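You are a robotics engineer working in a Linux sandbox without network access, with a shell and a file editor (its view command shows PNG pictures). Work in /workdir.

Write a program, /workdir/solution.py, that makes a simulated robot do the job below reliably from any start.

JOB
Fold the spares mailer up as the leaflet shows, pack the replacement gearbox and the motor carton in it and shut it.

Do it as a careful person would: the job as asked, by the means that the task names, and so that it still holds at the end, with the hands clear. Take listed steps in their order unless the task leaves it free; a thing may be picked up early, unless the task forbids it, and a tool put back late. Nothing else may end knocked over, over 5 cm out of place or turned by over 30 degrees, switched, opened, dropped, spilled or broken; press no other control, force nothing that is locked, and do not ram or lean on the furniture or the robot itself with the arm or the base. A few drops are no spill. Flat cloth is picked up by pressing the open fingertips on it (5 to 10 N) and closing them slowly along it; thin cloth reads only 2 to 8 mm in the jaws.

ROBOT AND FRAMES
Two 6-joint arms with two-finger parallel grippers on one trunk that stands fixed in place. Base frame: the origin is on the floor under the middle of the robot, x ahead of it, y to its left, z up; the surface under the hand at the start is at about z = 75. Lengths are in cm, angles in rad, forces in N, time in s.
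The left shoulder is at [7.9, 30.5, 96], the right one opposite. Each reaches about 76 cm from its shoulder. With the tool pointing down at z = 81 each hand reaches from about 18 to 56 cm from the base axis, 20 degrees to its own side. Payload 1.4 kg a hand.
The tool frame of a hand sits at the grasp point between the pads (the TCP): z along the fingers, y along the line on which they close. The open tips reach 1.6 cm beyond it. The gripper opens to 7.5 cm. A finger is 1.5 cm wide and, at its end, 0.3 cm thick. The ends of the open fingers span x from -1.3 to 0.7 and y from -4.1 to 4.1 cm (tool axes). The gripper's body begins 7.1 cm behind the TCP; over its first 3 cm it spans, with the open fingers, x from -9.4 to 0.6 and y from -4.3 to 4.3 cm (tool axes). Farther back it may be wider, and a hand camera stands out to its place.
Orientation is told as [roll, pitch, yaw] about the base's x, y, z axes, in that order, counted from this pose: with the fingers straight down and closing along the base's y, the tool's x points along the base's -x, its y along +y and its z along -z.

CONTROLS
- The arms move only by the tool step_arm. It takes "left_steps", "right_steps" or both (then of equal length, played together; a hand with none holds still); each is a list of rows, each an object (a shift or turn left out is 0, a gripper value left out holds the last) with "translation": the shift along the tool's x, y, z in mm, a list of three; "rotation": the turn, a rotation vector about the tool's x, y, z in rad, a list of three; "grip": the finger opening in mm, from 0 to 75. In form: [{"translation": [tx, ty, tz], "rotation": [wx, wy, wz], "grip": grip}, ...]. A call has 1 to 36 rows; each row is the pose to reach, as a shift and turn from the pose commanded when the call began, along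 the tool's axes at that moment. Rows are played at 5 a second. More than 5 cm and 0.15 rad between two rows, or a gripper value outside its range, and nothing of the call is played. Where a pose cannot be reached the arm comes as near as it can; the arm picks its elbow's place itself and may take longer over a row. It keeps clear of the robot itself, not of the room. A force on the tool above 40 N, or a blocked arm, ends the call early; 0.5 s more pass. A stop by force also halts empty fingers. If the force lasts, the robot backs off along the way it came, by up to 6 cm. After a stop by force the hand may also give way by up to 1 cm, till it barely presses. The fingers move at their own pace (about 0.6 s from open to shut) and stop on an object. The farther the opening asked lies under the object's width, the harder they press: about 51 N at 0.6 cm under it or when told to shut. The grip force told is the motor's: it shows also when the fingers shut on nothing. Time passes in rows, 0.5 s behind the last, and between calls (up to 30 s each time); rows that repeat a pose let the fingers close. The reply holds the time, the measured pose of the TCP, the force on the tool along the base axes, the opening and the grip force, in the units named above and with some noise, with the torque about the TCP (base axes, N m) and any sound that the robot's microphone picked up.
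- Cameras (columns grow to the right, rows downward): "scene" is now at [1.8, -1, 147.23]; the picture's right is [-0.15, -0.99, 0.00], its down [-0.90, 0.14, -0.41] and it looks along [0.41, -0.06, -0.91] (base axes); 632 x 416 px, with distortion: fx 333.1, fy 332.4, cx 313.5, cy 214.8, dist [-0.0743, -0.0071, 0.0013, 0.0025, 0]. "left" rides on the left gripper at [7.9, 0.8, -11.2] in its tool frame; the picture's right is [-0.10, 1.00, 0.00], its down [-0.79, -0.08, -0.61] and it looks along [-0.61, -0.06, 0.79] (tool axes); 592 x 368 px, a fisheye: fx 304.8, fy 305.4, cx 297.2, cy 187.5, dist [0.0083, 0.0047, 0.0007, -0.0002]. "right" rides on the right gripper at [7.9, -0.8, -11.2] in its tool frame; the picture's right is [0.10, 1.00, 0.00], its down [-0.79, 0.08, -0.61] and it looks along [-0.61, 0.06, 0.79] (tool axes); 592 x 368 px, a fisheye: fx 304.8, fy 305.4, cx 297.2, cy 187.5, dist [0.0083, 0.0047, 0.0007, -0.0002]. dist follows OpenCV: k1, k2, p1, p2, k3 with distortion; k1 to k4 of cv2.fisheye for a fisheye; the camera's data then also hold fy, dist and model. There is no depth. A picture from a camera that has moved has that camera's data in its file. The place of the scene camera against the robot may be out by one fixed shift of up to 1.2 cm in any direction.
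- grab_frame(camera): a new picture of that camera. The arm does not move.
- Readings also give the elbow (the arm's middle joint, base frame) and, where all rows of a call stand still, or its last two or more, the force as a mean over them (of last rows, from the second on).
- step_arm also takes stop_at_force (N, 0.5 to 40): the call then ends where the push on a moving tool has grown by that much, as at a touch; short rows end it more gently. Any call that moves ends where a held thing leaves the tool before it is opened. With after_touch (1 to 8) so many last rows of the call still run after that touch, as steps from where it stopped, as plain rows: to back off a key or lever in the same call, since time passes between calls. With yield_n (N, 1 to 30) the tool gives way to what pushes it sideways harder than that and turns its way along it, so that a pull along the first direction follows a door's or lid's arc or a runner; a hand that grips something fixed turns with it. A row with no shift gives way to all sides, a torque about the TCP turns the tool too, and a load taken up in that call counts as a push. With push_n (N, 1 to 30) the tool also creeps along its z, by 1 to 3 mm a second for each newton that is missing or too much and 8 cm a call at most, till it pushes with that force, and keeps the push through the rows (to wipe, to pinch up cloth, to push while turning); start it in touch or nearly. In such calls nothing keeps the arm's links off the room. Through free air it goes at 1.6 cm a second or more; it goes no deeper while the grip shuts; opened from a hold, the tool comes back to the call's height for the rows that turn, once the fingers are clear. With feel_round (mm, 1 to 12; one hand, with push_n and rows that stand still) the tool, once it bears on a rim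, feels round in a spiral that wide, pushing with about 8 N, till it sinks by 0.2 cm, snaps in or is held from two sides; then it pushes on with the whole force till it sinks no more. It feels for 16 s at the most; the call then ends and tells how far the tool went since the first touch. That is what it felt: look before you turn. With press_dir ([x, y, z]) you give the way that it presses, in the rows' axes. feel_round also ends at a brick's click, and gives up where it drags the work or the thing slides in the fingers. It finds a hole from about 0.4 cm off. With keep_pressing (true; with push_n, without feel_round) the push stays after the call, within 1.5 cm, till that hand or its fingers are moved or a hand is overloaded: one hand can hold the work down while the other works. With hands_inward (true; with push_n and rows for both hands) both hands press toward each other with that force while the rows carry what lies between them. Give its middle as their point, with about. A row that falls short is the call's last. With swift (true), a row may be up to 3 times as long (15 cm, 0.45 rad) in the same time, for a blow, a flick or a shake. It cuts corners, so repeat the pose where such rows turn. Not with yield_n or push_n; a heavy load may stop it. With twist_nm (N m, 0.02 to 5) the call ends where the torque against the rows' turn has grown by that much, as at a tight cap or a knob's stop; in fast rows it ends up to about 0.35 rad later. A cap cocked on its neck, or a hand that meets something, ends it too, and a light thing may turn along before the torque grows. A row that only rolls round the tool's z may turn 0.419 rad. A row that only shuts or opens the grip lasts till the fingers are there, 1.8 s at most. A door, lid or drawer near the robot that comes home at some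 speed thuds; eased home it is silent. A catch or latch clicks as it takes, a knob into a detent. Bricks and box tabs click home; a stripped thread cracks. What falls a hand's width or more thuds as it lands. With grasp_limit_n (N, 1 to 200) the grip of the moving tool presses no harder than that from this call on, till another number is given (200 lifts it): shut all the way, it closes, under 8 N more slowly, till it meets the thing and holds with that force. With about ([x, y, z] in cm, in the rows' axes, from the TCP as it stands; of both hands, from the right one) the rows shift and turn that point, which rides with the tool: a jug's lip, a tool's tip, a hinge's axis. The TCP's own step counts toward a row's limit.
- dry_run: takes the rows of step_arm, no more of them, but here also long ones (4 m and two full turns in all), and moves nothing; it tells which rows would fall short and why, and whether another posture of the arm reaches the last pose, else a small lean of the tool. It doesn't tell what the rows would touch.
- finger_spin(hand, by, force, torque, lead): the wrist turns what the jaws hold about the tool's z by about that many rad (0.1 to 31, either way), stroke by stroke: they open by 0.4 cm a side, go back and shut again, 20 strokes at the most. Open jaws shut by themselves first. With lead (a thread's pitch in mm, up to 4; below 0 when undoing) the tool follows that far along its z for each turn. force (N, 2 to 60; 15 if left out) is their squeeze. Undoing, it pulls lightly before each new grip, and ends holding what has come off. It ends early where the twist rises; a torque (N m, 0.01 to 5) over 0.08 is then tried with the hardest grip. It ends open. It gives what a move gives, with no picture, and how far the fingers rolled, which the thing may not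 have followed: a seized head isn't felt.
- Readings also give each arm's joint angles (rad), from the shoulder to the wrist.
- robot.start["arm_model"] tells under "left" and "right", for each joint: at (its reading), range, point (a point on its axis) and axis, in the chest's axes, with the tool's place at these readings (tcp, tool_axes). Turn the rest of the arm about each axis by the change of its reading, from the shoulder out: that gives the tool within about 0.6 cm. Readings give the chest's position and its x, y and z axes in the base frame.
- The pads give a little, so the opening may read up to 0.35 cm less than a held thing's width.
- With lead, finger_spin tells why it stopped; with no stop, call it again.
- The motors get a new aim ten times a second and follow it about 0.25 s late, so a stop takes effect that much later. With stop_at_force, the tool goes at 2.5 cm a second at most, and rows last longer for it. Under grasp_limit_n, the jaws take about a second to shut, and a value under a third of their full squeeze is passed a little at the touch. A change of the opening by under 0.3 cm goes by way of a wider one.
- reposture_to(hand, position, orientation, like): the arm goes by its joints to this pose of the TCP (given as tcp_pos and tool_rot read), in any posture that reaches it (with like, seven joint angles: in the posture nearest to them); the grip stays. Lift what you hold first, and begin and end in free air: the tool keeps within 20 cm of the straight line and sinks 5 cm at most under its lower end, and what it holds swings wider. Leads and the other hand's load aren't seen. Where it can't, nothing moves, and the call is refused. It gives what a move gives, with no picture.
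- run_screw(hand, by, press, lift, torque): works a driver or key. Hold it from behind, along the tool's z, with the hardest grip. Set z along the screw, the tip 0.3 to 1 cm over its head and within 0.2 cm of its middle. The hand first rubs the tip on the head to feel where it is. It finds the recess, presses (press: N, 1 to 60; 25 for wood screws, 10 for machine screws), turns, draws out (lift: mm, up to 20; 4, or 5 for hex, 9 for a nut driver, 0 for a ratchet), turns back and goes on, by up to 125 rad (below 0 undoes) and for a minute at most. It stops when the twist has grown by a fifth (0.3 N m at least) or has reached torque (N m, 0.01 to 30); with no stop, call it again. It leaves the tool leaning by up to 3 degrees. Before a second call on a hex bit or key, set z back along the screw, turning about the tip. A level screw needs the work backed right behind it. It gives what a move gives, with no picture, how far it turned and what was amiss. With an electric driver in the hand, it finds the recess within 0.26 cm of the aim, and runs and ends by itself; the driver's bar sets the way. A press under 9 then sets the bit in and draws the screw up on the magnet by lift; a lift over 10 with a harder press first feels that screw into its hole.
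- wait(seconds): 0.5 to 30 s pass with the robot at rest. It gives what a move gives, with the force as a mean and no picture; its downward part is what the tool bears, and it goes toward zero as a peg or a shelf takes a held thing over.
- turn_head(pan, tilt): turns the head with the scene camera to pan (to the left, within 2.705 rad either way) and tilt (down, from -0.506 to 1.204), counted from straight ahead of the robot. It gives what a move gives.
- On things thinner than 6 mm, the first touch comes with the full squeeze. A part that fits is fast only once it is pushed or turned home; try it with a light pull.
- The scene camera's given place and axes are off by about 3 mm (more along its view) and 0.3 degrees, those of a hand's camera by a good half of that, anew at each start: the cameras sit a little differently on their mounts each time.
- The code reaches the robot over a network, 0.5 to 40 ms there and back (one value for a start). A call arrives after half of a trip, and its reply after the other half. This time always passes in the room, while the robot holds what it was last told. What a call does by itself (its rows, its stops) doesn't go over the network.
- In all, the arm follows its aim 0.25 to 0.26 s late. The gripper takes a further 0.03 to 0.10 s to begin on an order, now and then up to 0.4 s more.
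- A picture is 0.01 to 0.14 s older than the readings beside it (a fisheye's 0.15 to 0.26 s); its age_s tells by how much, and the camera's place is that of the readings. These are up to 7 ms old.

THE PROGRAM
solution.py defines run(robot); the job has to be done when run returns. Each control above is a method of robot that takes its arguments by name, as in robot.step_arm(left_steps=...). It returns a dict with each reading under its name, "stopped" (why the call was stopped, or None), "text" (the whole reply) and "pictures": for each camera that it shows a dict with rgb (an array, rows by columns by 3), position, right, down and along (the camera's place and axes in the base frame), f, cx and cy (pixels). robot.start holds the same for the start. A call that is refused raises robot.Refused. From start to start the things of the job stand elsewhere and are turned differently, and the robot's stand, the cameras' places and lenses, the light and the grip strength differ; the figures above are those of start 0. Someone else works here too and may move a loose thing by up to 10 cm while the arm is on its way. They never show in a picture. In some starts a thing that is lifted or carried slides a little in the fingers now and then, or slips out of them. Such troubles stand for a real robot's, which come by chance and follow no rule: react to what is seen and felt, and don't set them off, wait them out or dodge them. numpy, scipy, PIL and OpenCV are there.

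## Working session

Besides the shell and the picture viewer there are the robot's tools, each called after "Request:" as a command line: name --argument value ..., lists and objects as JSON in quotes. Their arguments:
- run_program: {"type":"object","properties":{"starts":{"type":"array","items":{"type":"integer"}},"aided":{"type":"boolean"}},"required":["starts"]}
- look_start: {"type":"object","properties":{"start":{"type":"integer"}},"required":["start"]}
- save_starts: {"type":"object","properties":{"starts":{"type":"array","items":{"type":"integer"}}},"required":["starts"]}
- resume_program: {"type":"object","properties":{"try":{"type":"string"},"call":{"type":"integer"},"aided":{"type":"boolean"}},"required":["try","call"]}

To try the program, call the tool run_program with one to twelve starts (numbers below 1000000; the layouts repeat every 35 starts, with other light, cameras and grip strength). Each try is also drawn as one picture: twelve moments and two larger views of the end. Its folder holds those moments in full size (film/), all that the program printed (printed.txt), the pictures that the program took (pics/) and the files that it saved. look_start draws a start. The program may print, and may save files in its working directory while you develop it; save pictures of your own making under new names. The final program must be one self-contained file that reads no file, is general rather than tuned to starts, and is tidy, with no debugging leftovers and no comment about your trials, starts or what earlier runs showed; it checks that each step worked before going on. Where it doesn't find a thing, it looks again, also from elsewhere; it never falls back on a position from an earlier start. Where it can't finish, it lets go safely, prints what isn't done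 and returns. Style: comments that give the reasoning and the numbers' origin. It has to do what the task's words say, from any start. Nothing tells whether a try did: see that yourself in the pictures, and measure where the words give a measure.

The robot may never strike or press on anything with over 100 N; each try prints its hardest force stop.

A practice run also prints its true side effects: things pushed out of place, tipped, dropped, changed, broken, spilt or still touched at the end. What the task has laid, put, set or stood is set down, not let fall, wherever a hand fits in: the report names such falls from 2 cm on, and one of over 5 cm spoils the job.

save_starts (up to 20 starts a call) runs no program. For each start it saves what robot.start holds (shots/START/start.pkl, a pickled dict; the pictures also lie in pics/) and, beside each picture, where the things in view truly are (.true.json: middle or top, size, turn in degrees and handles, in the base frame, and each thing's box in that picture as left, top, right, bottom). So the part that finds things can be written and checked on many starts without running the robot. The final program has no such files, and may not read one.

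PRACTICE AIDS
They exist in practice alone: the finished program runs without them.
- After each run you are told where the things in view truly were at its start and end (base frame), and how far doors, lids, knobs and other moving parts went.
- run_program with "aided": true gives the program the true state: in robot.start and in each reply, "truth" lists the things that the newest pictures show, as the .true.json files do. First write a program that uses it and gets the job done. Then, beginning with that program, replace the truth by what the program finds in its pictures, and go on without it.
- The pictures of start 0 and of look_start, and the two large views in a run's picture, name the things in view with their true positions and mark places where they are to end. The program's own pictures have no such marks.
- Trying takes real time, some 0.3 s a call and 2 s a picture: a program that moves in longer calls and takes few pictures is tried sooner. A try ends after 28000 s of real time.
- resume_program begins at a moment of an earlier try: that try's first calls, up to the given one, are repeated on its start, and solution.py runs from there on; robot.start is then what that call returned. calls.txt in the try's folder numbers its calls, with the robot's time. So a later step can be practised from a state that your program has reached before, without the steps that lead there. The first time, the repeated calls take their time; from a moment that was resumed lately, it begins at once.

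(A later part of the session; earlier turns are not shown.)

```bash
cd /workdir && cat src/p3.py && cat dev/real.py dev/mk2.sh dev/te.py dev/h.py dev/e10.py dev/e11.py dev/last.sh tmp/t.py
```

```text
# ------------------------------------------------------------------------------------ the job

class Side:
    """Poses for one hand, told along the mailer's edges from the middle of its base.

    u runs toward the hand's own side, v toward the robot and z up from the table, so the
    same numbers serve both hands.
    """

    def __init__(self, hand, place):
        axes = about_z(wrap(place[2], np.pi / 2))
        self.origin = np.array([place[0], place[1], TABLE])
        self.u, self.v = SIGN[hand] * axes[:, 1], -axes[:, 0]

    def __call__(self, u, v, z, out=0.0, back=0.0, grip=0.0, spin=0.0):
        """At rest the fingers point down and close along u, with the camera toward the robot.

        In degrees: `spin` turns the camera toward the hand's own side, then the wrist leans
        `back` toward the robot and `out` to its own side.
        """
        plane = sind(out) * self.u + cosd(out) * UP
        across = cosd(out) * self.u - sind(out) * UP
        along = -(cosd(back) * plane + sind(back) * self.v)
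        camera = cosd(spin) * (cosd(back) * self.v - sind(back) * plane) + sind(spin) * across
        axes = np.column_stack([camera, np.cross(along, camera), along])
        return Pose(self.origin + u * self.u + v * self.v + z * UP, axes, grip)


def arc(side, hinge, v, radius, keys, back=0.0, grip=0.0):
    """Poses round a crease that lies on the table at u = hinge.

    A key is the angle, the outward lean, and the forces toward the crease and along the way.
    """
    keys = np.array(keys, float)
    poses = []
    for a, b in zip(keys, keys[1:]):
        for angle, out, inward, onward in np.linspace(a, b, int(np.ceil(abs(b[0] - a[0]) / 10)) + 1)[1:]:
            radial = cosd(angle) * side.u + sind(angle) * UP
            ahead = cosd(angle) * UP - sind(angle) * side.u
            pose = side(hinge, v, 0, out, back, grip).shifted(radius * radial)
            poses.append(pose.pushing(onward * ahead - inward * radial))
    return poses


class Job:
    def __init__(self, arms, eyes):
        self.arms, self.eyes, self.move = arms, eyes, arms.move

    def side(self, hand):
        return Side(hand, self.eyes.place)

    def lid_hand(self):
        return "left" if np.cos(self.eyes.place[2]) > 0 else "right"

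    def pin_and_butt(self, hold, pin, work, edge):
        u = self.side(work).u
        beside = edge.shifted(0.8 * u)
        self.move({hold: pin.raised(1.5), work: beside.raised(1.5)}, settle=1)
        self.move({hold: [pin, pin.pushing(-15 * UP)], work: [beside, beside.pushing(-2 * UP)]}, 8)
        self.move({work: edge.pushing(-1.0 * UP - 5 * u)}, 6, settle=1); note('butt')

    def back_wall(self):
        work = self.lid_hand()
        hold = OTHER[work]
        w, h = self.side(work), self.side(hold)
        self.move({hold: h(2, 0, 8, 45), work: w(26, 0, 8, -3, 10)})
        self.pin_and_butt(hold, h(2, 0, 0.3, 45), work, w(25.05, 0, 0, -3, 10))
        self.move({work: arc(w, 19.5, 0, 5.55, [(0, -3, 5, 0), (10, -3, 5, 2), (40, 0, 4, 2), (88, 15, 3, 2)], 10)}, 5); note('tuck')

        def on_tuck(wall, tuck, pull=0.0):
            u = 4.65 + 14.85 * cosd(wall) + 3.4 * cosd(wall + tuck)
            z = 14.85 * sind(wall) + 3.4 * sind(wall + tuck)
            return w(u, 0, z, 90 - wall - tuck, 5 + wall / 4).pushing(pull * (cosd(wall + 35) * w.u + sind(wall + 35) * UP))
        grasp = on_tuck(0, 45).gripping(3.5)
        self.move({work: [w(25, 0, 5, 25, 5), grasp.backed(4), grasp]}, 12); note('around')
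        self.move({work: grasp.gripping(0)}, settle=1)
        self.move({work: [on_tuck(a, 45 - a * 0.33, 2) for a in range(10, 90, 15)]}, 15); note('carry')
        rest = on_tuck(42, 40)
        self.move({work: [on_tuck(65, 28), rest] + [rest.gripping(3)] * 2 + [rest.gripping(3).backed(4), w(22, 0, 16, 30), w(22, 0, 9, 60), w(14, 0, 5, 65)],
                   hold: [self.arms.aim[hold]] * 4 + [h(2, 0, 0.3, 45), h(2, 0, 2, 45), h(9, 2.5, 2, 50), h(9, 2.5, 0.3, 50), h(9, 2.5, 0.3, 50).pushing(-12 * UP)]}); note('under')
        self.move({work: arc(w, 4.65, 0, 10, [(30, 65, 0, 0), (60, 60, 0.5, 0.5), (90, 45, 1, 1.3), (143, 15, 0.5, 1.8)])}, 12, settle=2); note('140')
        self.move({work: arc(w, 4.65, 0, 10, [(142, 15, 0, 1.6), (90, 45, 0, 0), (55, 55, 0, 0)])}, 15); note('off')

    def front_wall(self):
        hold = self.lid_hand()
        work = OTHER[hold]
        w, h = self.side(work), self.side(hold)
        self.move({hold: [h(18, 10, 14, 20, 10), h(13, 16, 20, 0, 25), h(-2, 14, 18, 0, 30), h(-2, 6, 4, 0, 35)],
                   work: [self.arms.aim[work].pushing(0), self.arms.aim[work].pushing(0).raised(2), w(13, -4, 5, 10, 10)]}); note('pre')
        self.pin_and_butt(hold, h(1.2, 3, 0.3, 0, 35), work, w(10.7, -4, 0, -3, 10))
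        self.move({work: arc(w, 4.65, -4, 6.05, [(0, -3, 5, 0), (10, 5, 6, 2), (45, 35, 6, 2.2)], 10)}, 5); note('catch')
        self.move({work: arc(w, 4.65, -4, 6.05, [(45, 35, 6, 2.2), (15, 35, 1, 0)], 10) + [w(12, -4, 1, 45, 10), w(9.5, -4, 0.5, 45, 10)]}, 10); note('under')
        self.move({work: arc(w, 4.65, -4, 4.7, [(5, 45, 0, 0), (30, 45, 0.5, 2), (95, 40, 1, 3), (145, 30, 1, 4.5)], 10)}, 6, settle=2); note('140')
        self.move({work: arc(w, 4.65, -4, 4.7, [(140, 30, 0, 3.5), (50, 45, 0, 0)], 10) + [w(13, -2, 4, 40), w(24, 0, 12, 20)]}, 20); note('off')

    def face_robot(self):
        hand = self.lid_hand()
        h = self.side(hand)
        grasp = h(-5.2, 4, 3.8, 0, 25, 3.5)
        self.move({hand: [self.arms.aim[hand].pushing(0), h(0, 4, 3, 0, 35), grasp.backed(5), grasp]})
        self.move({hand: grasp.gripping(0)}, settle=1); note('pinch')
        centre, goal = h.origin, np.array([40, 0, TABLE])
        swing = wrap(-np.pi / 2 - self.eyes.place[2])
        path = [Pose(centre + k * (goal - centre) + about_z(k * swing) @ (grasp.tip - centre), about_z(k * swing) @ grasp.axes) for k in np.linspace(0, 1, 5)[1:]]
        self.move({hand: path}, settle=2); note('turned')
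        self.move({hand: [path[-1].gripping(3.5)] * 2 + [path[-1].gripping(3.5).backed(6)]})

    def pin(self, hold):
        h = self.side(hold)
        pin = h(5.5, 0, 0.3, 15, 28)
        return [pin.backed(14), pin.backed(2), pin, pin.pushing(-15 * UP)]

    def ears(self, work):
        hold = OTHER[work]
        w = self.side(work)

        def on_ear(end, angle, z, out, back, spin=0, push=0):
            way = -sind(angle) * w.u - end * cosd(angle) * w.v
            return w(8.49 + 3.2 * cosd(angle), end * (4.9 - 3.2 * sind(angle)), z, out, back, 0, spin).shifted(-0.4 * way).pushing(push * way)
        self.move({hold: self.pin(hold), work: [w(20, 0, 10, 30, 20), w(17, -7.5, 3, 50, 20)]}); note('pin')
        self.move({work: [on_ear(-1, -35, 2.2, 50, 20), on_ear(-1, 0, 2.2, 50, 20), on_ear(-1, 45, 2.2, 50, 25, 0, 1), on_ear(-1, 90, 2.2, 45, 35, 0, 1.3), on_ear(-1, 115, 2.2, 40, 38, 0, 1.3), on_ear(-1, 140, 2.2, 35, 40, 0, 2)]}, 8, settle=1); note('back ear')
        self.move({work: [on_ear(-1, 110, 2.2, 40, 38), on_ear(-1, 65, 2.2, 40, 35), w(15, 0, 2.5, 35, 35), w(15, 7.5, 2.5, 25, 40)]}); note('out')
        self.move({work: [on_ear(1, -35, 2.2, 25, 45), on_ear(1, 0, 2.2, 25, 45), on_ear(1, 45, 2.2, 25, 35, 0, 1), on_ear(1, 90, 2.2, 25, 25, 0, 1.3), on_ear(1, 115, 2.2, 25, 15, 15, 1.3), on_ear(1, 140, 2.2, 25, 5, 35, 2)]}, 8, settle=1); note('front ear')
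        self.move({work: [on_ear(1, 115, 2.2, 25, 15, 15), on_ear(1, 90, 2.2, 25, 25), on_ear(1, 60, 2.5, 25, 25), w(14, 4, 7, 20, 25)]}); note('out')

    def side_wall(self, work):
        hold = OTHER[work]
        w = self.side(work)
        edge = w(21.25, 2.5, 0, -3, 10)
        self.move({work: [edge.shifted(0.8 * w.u).raised(1.5)]}, settle=1)
        self.move({work: [edge.shifted(0.8 * w.u), edge.shifted(0.8 * w.u).pushing(-2 * UP)]}, 8)
        self.move({work: edge.pushing(-UP - 5 * w.u)}, 6, settle=1); note('butt')
        self.move({work: arc(w, 15, 2.5, 6.25, [(0, -3, 5, 0), (10, 5, 5, 1), (50, 35, 5, 1.2)], 10)}, 5); note('catch')
        self.move({work: arc(w, 15, 2.5, 6.25, [(50, 35, 5, 1.2), (15, 35, 1, 0)], 10) + [w(22.5, 0, 1, 45, 10), w(20, 0, 0.4, 45, 10)]}, 10); note('under')
        self.move({work: arc(w, 15, 0, 4.8, [(5, 45, 0, 0), (30, 45, 0.8, 1), (95, 25, 0.8, 1.5), (162, 15, 0.5, 1.6)], 25)}, 8, settle=1); note('curl')
        grasp = w(15, 0, 4, 0, 25, 5.5)
        self.move({work: arc(w, 15, 0, 4.8, [(160, 15, 0, 1), (80, 20, 0, 0)], 25) + [w(17, 1, 8, 10, 25), grasp.backed(4.5), grasp]}, 15); note('around')
        self.move({work: grasp.gripping(0)}, settle=1)
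        lifted = lambda a: w(8.83 + 6 * cosd(a + 3) - 3.3 * sind(a / 4), 0, 6 * sind(a + 3) + 3.6, -a / 4, 28).pushing(UP * a / 60)
        self.move({work: [lifted(a) for a in (20, 40, 62)]}, 8); note('raise')

        def astride(angle, radius, out, grip, push=0.0):
            pose = w(8.83 + radius * cosd(angle) - grip / 2 * cosd(out), 0.5, radius * sind(angle) + grip / 2 * sind(out), out, 30, grip)
            return pose.pushing(-push * w.u)
        free = lifted(30).gripping(5).pushing(0)
        self.move({work: [lifted(30), free, free, free.backed(5).gripping(7.5), astride(10, 6, 50, 7.5).backed(4), astride(10, 5, 55, 7.5)]}, 15); note('astride')
        self.move({work: [astride(30, 4.6, 55, 7.5), astride(60, 4.2, 55, 7.5, 1), astride(88, 4, 55, 7.5, 2.5)]}, 6); note('up')
        self.move({work: [astride(88, 4, 50, 5, 2.5), astride(88, 3.8, 30, 4.3, 2.5)]}, 5); note('in')
        self.move({work: [astride(88, 3.5, 15, 3.5, 2), astride(88, 3.2, 5, 2, 2)]}, 5); note('in')
        self.move({work: [astride(88, 3, 0, 0.9, 1).gripping(0)]}, 5, settle=3); note('squeeze')
        self.move({work: [astride(88, 3, 0, 0.9).gripping(3.5)] * 2 + [astride(88, 3, 0, 0.9).gripping(3.5).backed(6)]}); note('off')

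    def swing(self, goal):
        """Slide the flat blank toward the place `goal` with a fingertip of each hand."""
        place = self.eyes.place
        swing = np.clip(wrap(goal[2] - place[2]), -1.1, 1.1)
        middle = lambda p: np.array([p[0], p[1], TABLE + 0.3]) + about_z(p[2]) @ [0, 1, 0]
        start, end = middle(place), middle([goal[0], goal[1], place[2] + swing])
        paths = {}
        for hand in HANDS:
            axes = Side(hand, [0, 0, 0])(0, 0, 0, 18, 28).axes
            path = [Pose(start + k * (end - start) + about_z((k - 0.5) * swing) @ [0, 10.5 * SIGN[hand], 0], about_z((k - 0.5) * swing * 0.5) @ axes) for k in np.linspace(0, 1, 5)]
            drag = lambda a, b: 3.5 * unit(b.tip - a.tip) - 5 * UP
            paths[hand] = [path[0].raised(5), path[0].raised(1.5), path[0], path[0].pushing(-6 * UP)], [b.pushing(drag(a, b)) for a, b in zip(path, path[1:])], [path[-1].pushing(-6 * UP), path[-1], path[-1].raised(4)]
        for k, speed in enumerate((15, 8, 15)):
            self.move({hand: paths[hand][k] for hand in HANDS}, speed)
        note('swing')

import pickle, time
np.set_printoptions(precision=1,suppress=True,linewidth=200)
SH={'front wall':'F','back wall':'B','lid':'LID','tuck flap':'T','left front ear':'lfe','right front ear':'rfe','left back ear':'lbe','right back ear':'rbe','left outer wall':'lo','right outer wall':'ro','left wall top':'lt','right wall top':'rt','left inner wall':'li','right inner wall':'ri','left lid wing':'lw','right lid wing':'rw'}
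_T={}
def tru(r):
    t=r['truth']; t=t['things'] if isinstance(t,dict) else t
    _T.update({x['name']:x for x in t}); return _T
def tline(r):
    T=tru(r); m=T['spares mailer']
    return f"M{m['centre']} {m['yaw']} tilt{m['tilt']} "+' '.join(f"{v}={T['spares mailer '+k]['now']:.0f}" for k,v in SH.items() if 'spares mailer '+k in T and abs(T['spares mailer '+k]['now'])>=1.5)
_out=open('log.txt','w')
def say(*a): print(*a,file=_out,flush=True)
def extra(r): return [l for l in r['text'].split('\n') if not l.startswith(('t:','left_','right_','left j','right j','chest','head','stops so'))]
def note(n):
    r=J.arms.reply; o=''
    for h in HANDS:
        s=J.side(h); A=np.array([s.u,s.v,UP]); o+=f" {h[0].upper()}{A@(J.arms.pose(h).tip-s.origin)}F{np.round(A@r[h+'_force']).astype(int)}"
    say(f"{r['t']} {n}:{o} |",tline(r))
class Spy:
    def __init__(s,r): s.r=r; s.start=r.start; s.Refused=r.Refused; tru(r.start)
    def __getattr__(s,n):
        def f(**k):
            r=getattr(s.r,n)(**k)
            if 'truth' in r: tru(r)
            if n=='step_arm' and extra(r): say('   !',r['t'],extra(r))
            return r
        return f
def skew(v): return np.array([[0,-v[2],v[1]],[v[2],0,-v[0]],[-v[1],v[0],0]])
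def old_basis(h,q):
    t,R,P,A=forward(h,q); p=t-R@TIP; tip=p+R@[0,0,1.6]; Jm=np.vstack([np.cross(A,tip-P).T,A.T])/57.3; Z=np.zeros((3,3))
    pts=[(1.47,(P[1]+P[2])/2,2),(0.98,(P[2]+P[3])/2,3),(0.47,(P[3]+P[4])/2,4),(0.4,P[4],5),(0.7,p+R@[-4.4,0,-9],6)]
    g=np.array([sum(m*.0981*((c-P[j])[0]*A[j][1]-(c-P[j])[1]*A[j][0]) for m,c,k in pts if j<k) for j in range(6)])-[0,7,5,.5,0,0]
    return np.hstack([Jm*1.5,np.vstack([R,Z])*.15,np.vstack([Z,R])/57.3*.3,np.vstack([np.eye(3),Z])*1.0,np.vstack([-skew(tip-P[0]),np.eye(3)])[:,:2]/57.3*1.0,(Jm*g)[:,1:5]*[.1,.1,.5,.5]])
def setup(robot):
    global J
    a=Arms(Spy(robot),lambda h,q:old_basis(h,q)@CAL[h]); J=Job(a,TruthEyes(a)); return J
def see(*c):
    for x in c: J.arms.robot.grab_frame(camera=x)
#!/bin/bash
cd /workdir; cat src/p1.py src/p3.py dev/te.py dev/cal24.py dev/real.py "$@" > solution.py; python3 -m py_compile solution.py; date
class TruthEyes:
    def __init__(s,arms): s.arms=arms; s.look()
    def look(s,*a,**k):
        T=tru(s.arms.reply); m=T['spares mailer']; s.place=np.array([*m['centre'][:2],np.radians(m['yaw'])]); s.angle={k[14:]:v['now'] for k,v in T.items() if k.startswith('spares mailer ') and 'now' in v}; s.T=T
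"""harness: runs src on the replica with truth"""
import sys; sys.path.insert(0,'/workdir/dev')
from rep import Rep
from lib0 import tru, tline
exec(open('/workdir/src/p1.py').read()); exec(open('/workdir/src/p3.py').read())
np.set_printoptions(precision=1,suppress=True,linewidth=200)
exec(open('/workdir/dev/te.py').read())
QUIET=False
def note(n):
    if QUIET: return
    r=J.arms.reply; o=''
    for h in HANDS:
        s=J.side(h); A=np.array([s.u,s.v,UP]); o+=f" {h[0].upper()}{A@(J.arms.pose(h).tip-s.origin)}F{np.round(A@r[h+'_force']).astype(int)}"
    print(f"{r['t']} {n}:{o} |",tline(r),r['text'],{k:(v[0],v[-1]) for k,v in R.hits.items()} or ''); R.hits.clear(); R.snap(n)
def setup(pre={},**k):
    global R,J
    R=Rep(**k); R.preset(**pre); a=Arms(R,lambda h,q:np.zeros(6)); J=Job(a,TruthEyes(a)); return R,J
def run(robot):
    J=setup(robot); look=lambda:(see('scene'),J.eyes.look())
    for k in range(5):
        J.swing([39,2,np.pi]); look()
        if abs(wrap(J.eyes.place[2]-np.pi))<.15: break
    J.back_wall(); look(); J.front_wall(); look(); J.face_robot(); look()
    J.ears('right'); look(); see('right'); J.side_wall('right'); look(); see('right','left')
def run(robot):
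    J=setup(robot); A=J.arms
    say({k:v for k,v in robot.start.items() if k not in ('pictures','truth','text','arm_model')}); say(robot.start['text'][:1500])
    for z in (60,66,72,76,80,84):
        A.move({'right':Pose([34,-8,80],TOOL_DOWN)}); o=A.sent['right']
        st=[dict(translation=(10*o.axes.T@(np.array([30-.5*k,-8,z])-o.tip)).tolist(),rotation=turn_of(o.axes.T@TOOL_DOWN).tolist()) for k in range(30)]
        say(z,robot.dry_run(right_steps=st)['text'][:130])
    r=robot.reposture_to(hand='right',position=[35,-25,90],orientation=[0,0,0]); say(r['text']); A.reply=r
    A.sent['right']=Pose(np.array([35,-25,90])+TOOL_DOWN@TIP,TOOL_DOWN); A.aim['right']=A.pose('right')
    rng=np.random.default_rng(0); D={h:[] for h in HANDS}
    for k in range(24):
        A.move({h:Pose(np.array([35,SIGN[h]*22,86])+rng.normal(0,2.5,3),turn(rng.normal(0,.12,3))@TOOL_DOWN) for h in HANDS},settle=2)
        for h in HANDS: D[h].append(np.degrees(A.joints(h)-inverse(h,A.sent[h].tip,A.sent[h].axes)[0]))
    np.set_printoptions(precision=2)
    for h in HANDS: say(h,np.mean(D[h],0),np.std(D[h],0))
    A.move({'right':Side('right',[40,0,0])(15,0,8,0,-15)}); see('right')
#!/bin/bash
cd /workdir; date; D=$(ls -d runs/*|tail -1); echo $D; cat $D/log.txt;  dev/mont.py tmp/m.png ${1:-3} ${2:-0.8} $(ls $D/pics/*.png | grep -v /000_|tail -${3:-9})
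exec(open('/workdir/dev/h.py').read())
R,J=setup(pose=(40,0,-90),items=((45,45,0),(45,-45,0)),pre=dict(F=140,B=140,T=75,rfe=140,rbe=140)); R.views=[(0,0)]
J.move({'left':J.pin('left')}); J.side_wall('right'); R.save(n=12)
```

```bash
cd /workdir && cat dev/rep.py
```

```text
"""Local MuJoCo replica with the robot's API (dev only)."""
import numpy as np, mujoco, cv2, copy
from scipy.spatial import ConvexHull
from scipy.spatial.transform import Rotation as Rot
import sys; sys.path.insert(0,'/workdir/dev')
from lib0 import fk, ik, rpy_of, LO, HI, Rz, R0
TH=0.25
def mir(P,sx,sy=1): return [(sx*x,sy*y) for x,y in P]
def rect(x0,x1,y0,y1): return [(x0,y0),(x1,y0),(x1,y1),(x0,y1)]
EAR=[(8.49,4.95),(12.2,5.05),(12.65,5.4),(12.65,8.7),(10.3,10.2),(8.49,10.3)]
WING=[(7.7,10.85),(8.7,10.9),(10.2,11.7),(11.5,12.9),(12.65,14.6),(12.65,17.1),(7.7,18.9)]
TUCK=[(7.25,19.5),(7.25,22.65),(7.08,23.5),(6.6,24.2),(5.9,24.68),(5.05,24.85)]
# name,parent,pivot,axis,crease length,polys
PAN=[('front wall','base',(0,-4.65),(-1,0),17,[rect(-8.49,8.49,-9.4,-4.65),rect(1.1,8.49,-10.5,-9.4),rect(-8.49,-1.1,-10.5,-9.4)]),
 ('back wall','base',(0,4.65),(1,0),17,[rect(-8.49,8.49,4.65,10.53)]),
 ('lid','back wall',(0,10.53),(1,0),15.4,[rect(-7.7,7.7,10.53,19.5)]),
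 ('tuck flap','lid',(0,19.5),(1,0),14.5,[TUCK+mir(TUCK,-1)])]
for s,n in ((1,'right'),(-1,'left')):
    a=(0,-s)
    PAN+=[(n+' front ear','front wall',(8.49*s,-7),a,5.35,[mir(EAR,s,-1)]),(n+' back ear','back wall',(8.49*s,7),a,5.35,[mir(EAR,s)]),
      (n+' lid wing','lid',(7.7*s,15),a,8,[mir(WING,s)]),(n+' outer wall','base',(8.83*s,0),a,9.3,[mir(rect(8.83,14.72,-4.75,4.75),s)]),
      (n+' wall top',n+' outer wall',(14.72*s,0),a,8.8,[mir(rect(14.72,15.41,-4.4,4.4),s)]),
      (n+' inner wall',n+' wall top',(15.41*s,0),a,8.8,[mir([(15.41,-4.35),(21.05,-4.1),(21.05,4.1),(15.41,4.35)],s)])]
def box(x0,x1,y0,y1,z0,z1): return [(x,y,z) for x in (x0,x1) for y in (y0,y1) for z in (z0,z1)]
def cyl(a,b,r):
    a=np.array(a,float);b=np.array(b,float);d=(b-a)/np.linalg.norm(b-a);u=np.cross(d,[.3,.5,.81]);u/=np.linalg.norm(u);v=np.cross(d,u)
    return [c+r*(u*np.cos(t)+v*np.sin(t)) for c in (a,b) for t in np.arange(10)*np.pi/5]
class Refused(Exception): pass
class Rep:
    Refused=Refused
    def __init__(s,pose=(38,0,-90),mu=(1.0,0.5,0.4),My=0.75,edge=20,items=((45,30,0),(45,-30,0)),seed=0,err=0,lim={}):
        s.geo=[]; meshes=[]; s.rng=np.random.default_rng(seed)
        def G(V,kind,col,mass=None):
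            n=f'g{len(s.geo)}'; V=np.array(V,float); s.geo.append([n,V,col])
            meshes.append(f'<mesh name="{n}" vertex="{" ".join(f"{v:.5f}" for v in V.ravel()/100)}"/>')
            at={'card':f'contype="1" conaffinity="15" friction="{mu[2]}"','left':f'contype="2" conaffinity="13" priority="2" condim="4" friction="{mu[0]} 0.002"','right':f'contype="4" conaffinity="11" priority="2" condim="4" friction="{mu[0]} 0.002"'}[kind]
            return f'<geom name="{n}" type="mesh" mesh="{n}" {at} '+(f'mass="{mass}"' if mass else 'density="180"')+'/>'
        f=lambda v:' '.join(f'{x/100:.5f}' for x in v)
        def slab(P,o,col): return G([(x-o[0],y-o[1],z) for x,y in P for z in (-TH/2,TH/2)],'card',col)
        def kids(par,o):
            t=''
            for n,p,c,a,L,polys in PAN:
                if p!=par: continue
                col=(90,150,230) if 'ear' in n else (130,200,160) if 'wing' in n or 'tuck' in n else (110,165,205)
                t+=f'<body name="{n}" pos="{f([c[0]-o[0],c[1]-o[1],0])}"><joint name="{n}" axis="{a[0]} {a[1]} 0" range="-1.5 {np.radians(lim.get(n,140))}" armature="1e-5" damping="{L*3e-4}" frictionloss="{0.07*My*L/100}" solimpfriction="0.99 0.999 0.001" solreffriction="0.004 1"/>'+''.join(slab(P,c,col) for P in polys)+kids(n,c)+'</body>'
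            return t
        W=f'<body name="base" pos="{f([pose[0],pose[1],75+TH/2])}" euler="0 0 {np.radians(pose[2])}"><joint type="free" armature="1e-5"/>'+slab(rect(-8.83,8.83,-4.65,4.65),(0,0),(95,145,185))+kids('base',(0,0))+'</body>'
        for n,p,z,m,c in (('replacement gearbox',items[0],(11.4,2.6,2.1),.08,(30,30,30)),('motor carton',items[1],(5.2,2.8,2.0),.03,(250,220,200))):
            W+=f'<body name="{n}" pos="{f([p[0],p[1],75+z[2]/2])}" euler="0 0 {np.radians(p[2])}"><freejoint/>'+G(box(*[k*v/2 for v in z for k in (-1,1)]),'card',c,m)+'</body>'
        act='';eq=''
        for h,sg in (('left',1),('right',-1)):
            D=(120,70,70) if sg>0 else (70,70,120); Wh=(220,220,220)
            J=lambda i,ax,ref=0:f'<joint name="{h}{i}" axis="{ax}" ref="{ref}" armature="{[.03,.03,.03,.01,.01,.01][i]}" damping="{[7,7,7,1.2,1.2,1.0][i]}" frictionloss="{[.4,.5,.4,.09,.1,.05][i]}" solimpfriction="0.99 0.999 0.001"/>'
            fg=''
            for k in (1,-1):
                sec=[(1.3,-.4,.75,0,.2),(-1.6,-3.1,.8,.05,.55),(-5.2,-7.5,.8,.3,2.1),(-7,-7.5,.8,.37,2.3)]
                S=[[(x,k*y,z) for x in (a,b) for y in (c,d)] for z,a,b,c,d in sec]
                fg+=f'<body gravcomp="1"><joint name="{h}f{k}" type="slide" axis="0 {k} 0" range="0 0.0375" armature="0.5" damping="60"/>'+''.join(G(S[i]+S[i+1],h,D,.02) for i in range(3))+'</body>'
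            W+=(f'<body pos="{f([6,30*sg,96])}" gravcomp="1">{J(0,f"0 0 {-sg}")}'+G(cyl((0,0,-6),(0,0,2),4),h,Wh,1)+
              f'<body pos="0.02 0 0" gravcomp="1">{J(1,"0 1 0")}'+G(cyl((0,0,0),(0,0,26.4),3.5),h,Wh,1.4)+
              f'<body pos="0 0 0.264" gravcomp="1">{J(2,"0 1 0",np.pi/2)}'+G(cyl((0,0,6),(24.5,0,6),3.2),h,Wh,1)+
              f'<body pos="0.245 0 0.06" gravcomp="1">{J(3,"0 1 0",np.pi/2)}'+G(cyl((0,-3.5,0),(0,3.5,0),3),h,D,.3)+G(cyl((2,0,-7.4),(8,0,-7.4),3),h,D,.2)+
              f'<body pos="0 0 -0.074" gravcomp="1">{J(4,f"{sg} 0 0",np.pi/2)}{J(5,f"0 0 {sg}")}'+G(cyl((0,0,3),(0,0,-7),3),h,D,.4)+
              f'<body name="{h}tool" pos="-0.044 0 -0.1663" quat="0 0 1 0" gravcomp="1">'+G(box(-9.4,.6,-4.6,4.6,-10.1,-7.1),h,D,.5)+G(cyl((0,.8*sg,-9.5),(7.9,.8*sg,-12.5),.8),h,D,.01)+G(box(6.8,9.8,.8*sg-1.4,.8*sg+1.4,-13.5,-10.5),h,(40,40,40),.03)+fg+'</body>'*6)
            act+=''.join(f'<position joint="{h}{i}" kp="{k}"/>' for i,k in enumerate([80,80,80,10,10,10]))+f'<position name="{h}g" joint="{h}f1" kp="34000" forcerange="-102 102"/>'
            eq+=f'<joint joint1="{h}f1" joint2="{h}f-1" solref="0.004 1" solimp="0.99 0.999 0.001"/>'
        s.m=mujoco.MjModel.from_xml_string(f'''<mujoco><compiler angle="radian"/><option timestep="0.001" integrator="implicitfast" cone="elliptic" impratio="10"><flag multiccd="enable"/></option>
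<default><geom solref="0.004 1" solimp="0.98 0.998 0.0005"/><joint solreflimit="0.004 1" solimplimit="0.98 0.995 0.001"/></default><asset>{"".join(meshes)}</asset>
<worldbody><geom name="table" type="box" size="0.4 1 0.05" pos="{edge/100+.4} 0 0.7" contype="8" conaffinity="7" priority="1" friction="{mu[1]}"/>{W}</worldbody><equality>{eq}</equality><actuator>{act}</actuator></mujoco>''')
        m=s.m; s.d=d=mujoco.MjData(m); s.edge=edge
        for g in s.geo:
            H=ConvexHull(g[1]); F={}
            for t,e in zip(H.simplices,H.equations): F.setdefault(tuple(np.round(e,3)),set()).update(t)
            g+=[m.geom(g[0]).bodyid[0],[(np.array(e[:3]),list(v)) for e,v in F.items()]]
        s.jid=np.array([m.joint(p[0]).id for p in PAN]); s.qa=m.jnt_qposadr[s.jid]; s.My=np.array([My*p[4]/100 for p in PAN]); s.mx=np.full(len(PAN),np.radians(14.))
        s.aq={h:m.joint(h+'0').qposadr[0] for h in ('left','right')}; s.ac={'left':0,'right':7}
        s.off={h:s.rng.normal(0,err,3) for h in s.aq}
        s.cmd={}; s.g={}; s.lock={'left':False,'right':False}; s.film=[]; s.every=0; s.views=[(-60,30),(0,89)]; s.hits={}; s.sound=''
        for h,sg in (('left',1),('right',-1)):
            s.cmd[h]=(np.array([30,32.*sg,96]),R0.copy()); q=ik(h,*s.cmd[h])[0]; d.qpos[s.aq[h]:s.aq[h]+8]=[*q,.0375,.0375]; d.ctrl[s.ac[h]:s.ac[h]+7]=[*q,.0375]; s.g[h]=75
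        s.run(0.2); s.start=s.reply()
    def preset(s,**mx):
        from lib0 import SH
        for i,p in enumerate(PAN):
            v=mx.get(SH[p[0]])
            if v is None: continue
            v=np.atleast_1d(v); s.mx[i]=np.radians(v[0]); s.d.qpos[s.qa[i]]=np.radians(v[1] if len(v)>1 else 0.61*(v[0]-14))
        mujoco.mj_forward(s.m,s.d); s.run(0.3); s.start=s.reply()
    def run(s,T,qt=None):
        m,d=s.m,s.d; n=max(1,int(round(T/0.02))); c0=d.ctrl.copy()
        for k in range(n):
            for h,a in s.ac.items():
                if qt and h in qt: d.ctrl[a:a+6]=c0[a:a+6]+(qt[h]-c0[a:a+6])*(k+1)/n
                d.ctrl[a+6]+=np.clip((s.g[h]/2000 if s.g[h]>0 else -.003)-d.ctrl[a+6],-.00125,.00125)
            s.mx=np.maximum(s.mx,d.qpos[s.qa]); r=0.61*(s.mx-np.radians(14)); m.qpos_spring[s.qa]=r; m.jnt_stiffness[s.jid]=s.My*(1+0.1*(s.mx-.24))/(s.mx-r)
            for h in s.lock:
                j=[m.joint(h+n) for n in (' outer wall',' wall top',' inner wall')]; a=np.cumsum([d.qpos[x.qposadr[0]] for x in j])
                if not s.lock[h] and np.array([5.89,.69,5.8])@np.cos(a)>-.95 and abs(a[0]-1.57)<.2 and a[2]>4: s.lock[h]=True; s.sound='sound: a click'
                if s.lock[h]:
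                    for x in j[1:]: m.jnt_range[x.id]=[1.55,1.6]
            mujoco.mj_step(m,d,20)
            if d.ncon:
                ct=m.geom_contype[d.contact.geom]; 
                if (ct.sum(1)==6).any(): s.hits.setdefault('hands',[]).append(round(d.time,1))
            if s.every and int(d.time/s.every+1e-6)>int((d.time-.02)/s.every+1e-6): s.snap()
    def reply(s,stopped=None):
        d=s.d; r=dict(t=round(d.time,1),stopped=stopped,text=s.sound,pictures={}); s.sound=''
        for h,a in s.aq.items():
            q=d.qpos[a:a+6].copy(); p,R,P,A=fk(h,q,True); J=np.vstack([np.cross(A,(p-P)/100).T,A.T]); w=-np.linalg.lstsq(J.T,d.actuator_force[s.ac[h]:s.ac[h]+6],rcond=1e-2)[0]
            r.update({h+'_tcp_pos':np.round(p-s.off[h],2).tolist(),h+'_tool_rot':rpy_of(R).tolist(),h+'_force':np.round(w[:3],1).tolist(),h+'_width':round(max(0,(d.qpos[a+6]+d.qpos[a+7])*100),2),h+'_joint angles':np.insert(q,2,0).tolist()})
        T=[]
        for n,b in (('spares mailer','base'),('replacement gearbox',)*2,('motor carton',)*2):
            B=d.body(b); R=B.xmat.reshape(3,3); T.append(dict(name=n,centre=np.round(B.xpos*100,2).tolist(),yaw=round(np.degrees(np.arctan2(R[1,0],R[0,0])),1),tilt=round(np.degrees(np.arccos(min(1,R[2,2]))))))
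        for p,a in zip(PAN,s.qa): T.append(dict(name='spares mailer '+p[0],now=round(np.degrees(d.qpos[a]),1)))
        r['truth']=T; return r
    def step_arm(s,left_steps=None,right_steps=None,swift=False,grasp_limit_n=None,**kw):
        rows={h:v for h,v in (('left',left_steps),('right',right_steps)) if v}; c0=dict(s.cmd); k=3 if swift else 1
        for h in rows:
            if grasp_limit_n: s.m.actuator(h+'g').forcerange=np.array([-2,2])*min(51,grasp_limit_n)
        for i in range(len(next(iter(rows.values())))):
            qt={}
            for h,v in rows.items():
                p,R=c0[h]; w=v[i]; n=(p+R@np.array(w.get('translation',[0,0,0]))/10,R@Rot.from_rotvec(w.get('rotation',[0,0,0])).as_matrix())
                if np.linalg.norm(n[0]-s.cmd[h][0])>5*k or Rot.from_matrix(n[1].T@s.cmd[h][1]).magnitude()>.15*k: raise Refused('row too long')
                s.cmd[h]=n; s.g[h]=w.get('grip',s.g[h]); q,mg=ik(h,n[0]+s.off[h],n[1]); qt[h]=np.clip(q,LO,HI)
                if mg<0: s.hits.setdefault('reach '+h,[]).append(round(s.d.time,1))
            s.run(0.2,qt)
        s.run(0.4); return s.reply()
    def wait(s,seconds): s.run(min(seconds,1)); return s.reply()
    def grab_frame(s,camera): return dict(pictures={},truth=s.reply()['truth'])
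    def turn_head(s,pan,tilt): return s.reply()
    def draw(s,az,el,W=380,H=300,sc=8,c=(0,2,7)):
        B=s.d.body('base'); R=B.xmat.reshape(3,3); M=Rz(np.arctan2(R[1,0],R[0,0])); c=B.xpos*100+M@c
        a,e=np.radians([az,el]); back=M@[np.sin(a)*np.cos(e),-np.cos(a)*np.cos(e),np.sin(e)]; rt=M@[np.cos(a),np.sin(a),0]; V=np.array([rt,-np.cross(back,rt),-back])
        im=np.full((H,W,3),245,np.uint8); Z=np.full((H,W),1e9,np.float32); light=np.array([-.3,-.5,-.8])
        for n,P,col,b,F in s.geo:
            if col==(220,220,220): continue
            R=V@s.d.xmat[b].reshape(3,3); Q=(P@R.T+V@(s.d.xpos[b]*100-c))*sc+[W/2,H/2,0]
            for nn,ix in F:
                nn=R@nn
                if nn[2]>-.02: continue
                q=Q[ix]; x0,y0=np.maximum(np.floor(q[:,:2].min(0)).astype(int),0); x1,y1=np.minimum(np.ceil(q[:,:2].max(0)).astype(int)+1,[W,H])
                if x1<=x0 or y1<=y0: continue
                hull=cv2.convexHull(np.round((q[:,:2]-[x0,y0])*16).astype(np.int32)); mk=np.zeros((y1-y0,x1-x0),np.uint8); cv2.fillConvexPoly(mk,hull,1,8,4); cv2.polylines(mk,[hull],True,2,1,8,4)
                z=np.clip(q[0,2]-((np.arange(x0,x1)[None]-q[0,0])*nn[0]+(np.arange(y0,y1)[:,None]-q[0,1])*nn[1])/nn[2],q[:,2].min(),q[:,2].max())
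                zz=Z[y0:y1,x0:x1]; k=(mk>0)&(z<zz); zz[k]=z[k]; cc=np.array(col)*(.6+.4*max(0,nn@light)); im[y0:y1,x0:x1][k]=cc; im[y0:y1,x0:x1][k&(mk==2)]=cc*.5
        return im
    def snap(s,txt=''):
        im=np.vstack([s.draw(*v) for v in s.views]); cv2.putText(im,f'{s.d.time:.1f} {txt}',(3,14),0,.5,(0,0,200),1); im[:,-1]=0; im[-1]=0; s.film.append(im)
    def save(s,path='/workdir/tmp/m.png',cols=4,n=8):
        F=s.film
        if not F: return
        if len(F)>n: F=[F[int(round(i))] for i in np.linspace(0,len(F)-1,n)]
        cols=min(cols,len(F)); F=F+[0*F[0]]*(-len(F)%cols); cv2.imwrite(path,np.vstack([np.hstack(F[i:i+cols]) for i in range(0,len(F),cols)]))
if __name__=='__main__':
    import time
    r=Rep(); r.snap(); r.preset(F=140,B=140,lfe=140,rfe=140,lbe=140,rbe=140,ro=60,rt=110,ri=70); t=time.time(); r.run(5); print(time.time()-t); r.snap(); r.save()
    from lib0 import tline; print(tline(r.reply()))
```

```bash
cd /workdir && sed -i "s|    for z in (60,66,72,76,80,84):|    A.move({h:Pose([33,32*SIGN[h],95],TOOL_DOWN) for h in HANDS})\n    for z in (60,66,72,76,80,84):|" dev/e11.py && dev/mk2.sh dev/e11.py; cat dev/cam0.py dev/fit0.py
```

```text
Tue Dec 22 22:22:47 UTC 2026
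import numpy as np, cv2, json, pickle, glob
from scipy.spatial.transform import Rotation as Rot
class Cam:
    def __init__(s,d):
        s.p=np.array(d['position'],float); A=np.column_stack([d['right'],d['down'],d['along']]); s.R=Rot.from_matrix(A).as_matrix()
        s.f=np.array([d['f'],d['fy']]); s.c=np.array([d['cx'],d['cy']]); s.k=np.array(d['dist']); s.fish=d['model']=='fisheye'; s.rgb=d.get('rgb')
    def pix(s,Q):
        x,y,z=Q[...,0],Q[...,1],Q[...,2]; k=s.k
        if s.fish:
            r=np.hypot(x,y)+1e-9; t=np.arctan2(r,z); t2=t*t
            g=t*(1+t2*(k[0]+t2*(k[1]+t2*(k[2]+t2*k[3]))))/r; u,v=x*g,y*g
        else:
            z=np.maximum(z,1e-3); x=x/z;y=y/z; r2=np.minimum(x*x+y*y,2.5); g=1+r2*(k[0]+r2*(k[1]+r2*k[4]))
            u=x*g+2*k[2]*x*y+k[3]*(r2+2*x*x); v=y*g+k[2]*(r2+2*y*y)+2*k[3]*x*y
        return np.stack([u,v],-1)*s.f+s.c
    def proj(s,P): return s.pix((np.asarray(P,float)-s.p)@s.R)
    def ray(s,uv):
        uv=np.asarray(uv,float).reshape(-1,1,2); K=np.array([[s.f[0],0,s.c[0]],[0,s.f[1],s.c[1]],[0,0,1]])
        n=(cv2.fisheye.undistortPoints(uv,K,s.k) if s.fish else cv2.undistortPoints(uv,K,s.k)).reshape(-1,2)
        d=np.c_[n,np.ones(len(n))]; return (d/np.linalg.norm(d,axis=1)[:,None])@s.R.T
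def load(path):
    d=json.load(open(path[:-4]+'.json')); d['rgb']=cv2.imread(path)[...,::-1].copy(); return Cam(d)
def shot(s):
    d=pickle.load(open(f'/workdir/shots/{s}/start.pkl','rb')); T={}
    for c in ['scene','left','right']:
        for t in json.load(open(f'/workdir/shots/{s}/pics/000_{c}.true.json'))['things']: T[t['name']]=t
    return d,T
CEN={'back wall':(0,7.6),'front wall':(0,-7.57),'left back ear':(-10.5,7.44),'left front ear':(-10.5,-7.44),'right back ear':(10.5,7.44),'right front ear':(10.5,-7.44),'left inner wall':(-18.27,0),'right inner wall':(18.27,0),'left outer wall':(-11.8,0),'right outer wall':(11.8,0),'left wall top':(-15.08,0),'right wall top':(15.08,0),'lid':(0,15.06),'tuck flap':(0,22.12),'left lid wing':(-9.82,15),'right lid wing':(9.82,15)}
def flat_pose(T):
    a=[0j]; b=[complex(*T['spares mailer']['centre'][:2])]
    for k,v in CEN.items():
        if 'spares mailer '+k in T: a.append(complex(*v)); b.append(complex(*T['spares mailer '+k]['centre'][:2]))
    a=np.array(a);b=np.array(b); r=((b-b.mean())*np.conj(a-a.mean())).sum(); r/=abs(r); t=b.mean()-r*a.mean()
    return np.array([t.real,t.imag,np.angle(r)])
def rect(cam,pose,res=20,ext=(-23,23,-12,26),z=75.25):
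    X,Y=np.meshgrid(np.arange(ext[0],ext[1],1/res),np.arange(ext[3],ext[2],-1/res)); c,s=np.cos(pose[2]),np.sin(pose[2])
    uv=cam.proj(np.stack([pose[0]+c*X-s*Y,pose[1]+s*X+c*Y,0*X+z],-1)).astype(np.float32)
    return cv2.remap(cam.rgb,uv[...,0],uv[...,1],cv2.INTER_CUBIC)
exec(open('/workdir/dev/lib0.py').read()); exec(open('/workdir/dev/cam0.py').read())
HALF=[(1.1,-10.5),(8.49,-10.5),(8.6,-10.3),(10.3,-10.2),(12.65,-8.7),(12.65,-5.4),None,(12.9,-4.75),(14.72,-4.75),None,(14.9,-4.4),(21.05,-4.1),(21.05,-1.1),None,(21.05,1.1),(21.05,4.1),(14.9,4.4),None,(14.72,4.75),(12.9,4.75),None,(12.65,5.4),(12.65,8.7),(10.3,10.2),None,(9.5,11.25),(10.2,11.7),(11.5,12.9),(12.65,14.6),(12.65,17.1),(7.9,18.85),None,(7.25,19.7),(7.25,22.65),(7.08,23.5),(6.6,24.2),(5.9,24.68),(5.05,24.85),(0,24.85)]
def outline(step=0.4):
    P=[];N=[];I=[]
    for i,(a,b) in enumerate(zip(HALF,HALF[1:])):
        if a is None or b is None: continue
        a=np.array(a);b=np.array(b);L=np.linalg.norm(b-a);n=max(1,int(L/step));t=(b-a)/L
        for k in range(n):
            p=a+(b-a)*(k+.5)/n
            for s in (1,-1): P.append([s*p[0],p[1],0.25]);N.append([s*t[1],-t[0],0]);I.append((i,(k+.5)/n))
    return np.array(P),np.array(N),np.array(I)
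OP,ON,OI=outline()
def cardness(rgb):
    f=cv2.GaussianBlur(rgb.astype(np.float32),(0,0),0.8); s=f.sum(-1); c=(f[...,0]-f[...,2])/(s+1)
    br=s>0.55*np.percentile(s,90); v=c[br]; lo,hi=np.percentile(v,[8,97])
    for _ in range(5): m=(lo+hi)/2; lo,hi=np.median(v[v<m]),np.median(v[v>=m])
    y=(c-lo)/(hi-lo)*s; y/=np.median(y[br&(c>m)])
    dark=cv2.morphologyEx((s<0.42*np.percentile(s,90)).astype(np.uint8),cv2.MORPH_OPEN,np.ones((9,9),np.uint8))
    return y,cv2.dilate(dark,np.ones((9,9),np.uint8))
def fitcam(cam,pose,draw=None,ranges=(45,30,20,12,8,5,4,4)):
    y,dark=cardness(cam.rgb); M=Rz(pose[2]); P=OP@M.T+[pose[0],pose[1],75]; N=ON@M.T; Tn=np.cross([0,0,1],N)
    p0,Rc=cam.p.copy(),cam.R.copy(); x=np.zeros(6); H,W=y.shape
    def pr(x,P): return cam.pix((P-p0-x[:3])@(Rot.from_rotvec(x[3:]).as_matrix()@Rc))
    for rg in ranges:
        uv=pr(x,P); t=pr(x,P+0.05*Tn)-uv; t/=np.linalg.norm(t,axis=1)[:,None]; n=np.c_[t[:,1],-t[:,0]]; n*=np.sign(((pr(x,P+0.05*N)-uv)*n).sum(1))[:,None]
        d=np.arange(-rg-3,rg+3.1,0.5); S=(uv[:,None]+d[None,:,None]*n[:,None]).astype(np.float32)
        v=cv2.remap(y,S[...,0],S[...,1],cv2.INTER_LINEAR); bad=cv2.remap(dark,S[...,0],S[...,1],cv2.INTER_NEAREST,borderValue=1)>0
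        g=v[:,:-6]-v[:,6:]; g[bad[:,:-6]|bad[:,6:]]=0; dd=d[3:-3]
        k=(np.minimum(g,0.8)*(1-0.4*np.abs(dd)/rg)).argmax(1); i=np.arange(len(k))
        for _ in range(4): k=np.clip(k,1,len(dd)-2); k=k+(g[i,k+1]>g[i,k])-(g[i,k-1]>g[i,k])
        k=np.clip(k,1,len(dd)-2); a,b,c=g[i,k-1],g[i,k],g[i,k+1]; ok=(b>0.3)&(a>0)&(c>0)
        off=dd[k]+0.25*np.clip((a-c)/(a-2*b+c-1e-9),-1,1); tg=(uv+off[:,None]*n)[ok]; n=n[ok]; Q=P[ok]
        for it in range(3):
            f=lambda x:((pr(x,Q)-tg)*n).sum(1); r=f(x); J=np.stack([(f(x+1e-4*e)-r)/1e-4 for e in np.eye(6)],1)
            sg=max(0.7,rg/5); w=1/(1+(r/sg)**2)/sg**2; L=np.diag([1,1,1,100,100,100.])
            x=x-np.linalg.solve(J.T@(w[:,None]*J)+L,J.T@(w*r)+L@x)
    cam.p=p0+x[:3]; cam.R=Rot.from_rotvec(x[3:]).as_matrix()@Rc
    if draw:
        im=cv2.resize(cam.rgb[...,::-1],None,fx=2,fy=2)
        for u,o in zip(pr(x,P),ok): cv2.circle(im,(int(u[0]*2+1),int(u[1]*2+1)),1,(0,255,0) if o else (0,0,255),-1)
        cv2.imwrite(draw,im)
    return x,ok,np.median(np.abs(r)),tg
def skew(v): return np.array([[0,-v[2],v[1]],[v[2],0,-v[0]],[-v[1],v[0],0]])
def grav(p,R,P,A):
    pts=[(1.47,(P[1]+P[2])/2,2),(0.98,(P[2]+P[3])/2,3),(0.47,(P[3]+P[4])/2,4),(0.4,P[4],5),(0.7,p+R@[-4.4,0,-9],6)]
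    return np.array([sum(m*np.cross(c-P[j],[0,0,-.0981])@A[j] for m,c,k in pts if j<k) for j in range(6)])
def basis(h,q):
    p,R,P,A=fk(h,q,True); tip=p+R@[0,0,1.6]; J=np.vstack([np.cross(A,tip-P).T,A.T])/57.3; Z=np.zeros((3,3))
    g=grav(p,R,P,A)-[0,7,5,.5,0,0]
    return np.hstack([J*1.5,np.vstack([R,Z])*.15,np.vstack([Z,R])/57.3*.3,np.vstack([np.eye(3),Z])*1.0,np.vstack([-skew(tip-P[0]),np.eye(3)])[:,:2]/57.3*1.0,(J*g)[:,1:5]*[.1,.1,.5,.5]])
def calib(rec,h):
    X=[];Y=[];w=np.array([10,10,10,300,300,300.])
    for e in rec:
        if e['h']!=h or e['tag'][0]!='p': continue
        x=e['x']; q=q6(e['r'],h); p,R=fk(h,q); X.append(basis(h,q)*w[:,None]); Y.append(w*np.r_[x[:3]+np.cross(x[3:],p+R@[0,0,1.6]-e['p0']),x[3:]])
    X=np.vstack(X);Y=np.concatenate(Y); return np.linalg.solve(X.T@X+np.eye(X.shape[1]),X.T@Y)
class Lab:
    def __init__(s,robot,cal,fp=None):
        np.set_printoptions(precision=2,suppress=True,linewidth=200)
        s.b=Bot(robot); s.r=robot; s.cal=cal; s.out=open('log.txt','w'); s.t0=time.time()
        s.place(flat_pose(tru(robot.start)) if fp is None else fp)
    def place(s,fp): s.fp=fp; s.c=np.array([*fp[:2],75.]); s.M=Rz(fp[2])
    def pose(s,h,tip,z,x,g=0):
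        R=s.M@frame(z,x); t=s.c+s.M@np.array(tip,float); e=basis(h,ik(h,t-R@[0,0,1.6],R)[0])@s.cal[h]
        R=Rot.from_rotvec(-e[3:]).as_matrix()@R; p=t-e[:3]-R@[0,0,1.6]
        if ik(h,p,R)[1]<0: s.say('UNREACH',h,tip,ik(h,p,R))
        return (p,R,g)
    def go(s,L=None,R=None,**kw): return s.b.go(left=L and s.pose('left',*L),right=R and s.pose('right',*R),**kw)
    def path(s,h,P,**kw): return s.b.play({h:[s.pose(h,*p) for p in P]},**kw)
    def tip(s,h):
        p,R=s.b.meas(h); return s.M.T@(p+R@[0,0,1.6]+(basis(h,q6(s.b.last,h))@s.cal[h])[:3]-s.c)
    def say(s,*a): print(*a,file=s.out,flush=True)
    def log(s,n,h='right'):
        r=s.b.last; x=[l for l in r['text'].split('\n') if not l.startswith(('t:','left_','right_','left j','right j','chest','head'))]
        s.say(n,f"t={r['t']} tip={s.tip(h)} F={np.round(s.M.T@r[h+'_force'])} w={r[h+'_width']}|",tline(r),x or '')
    def see(s,h,fit=False):
        r=s.r.grab_frame(camera=h)
        if fit:
            c=Cam(r['pictures'][h]); p,R=s.b.meas(h); m=c.R.T@(p+R@[0,0,1.6]-c.p); x,ok,e,_=fitcam(c,s.fp); s.say('   seen tip',s.M.T@(c.p+c.R@m-s.c),ok.sum(),round(e,2))
```

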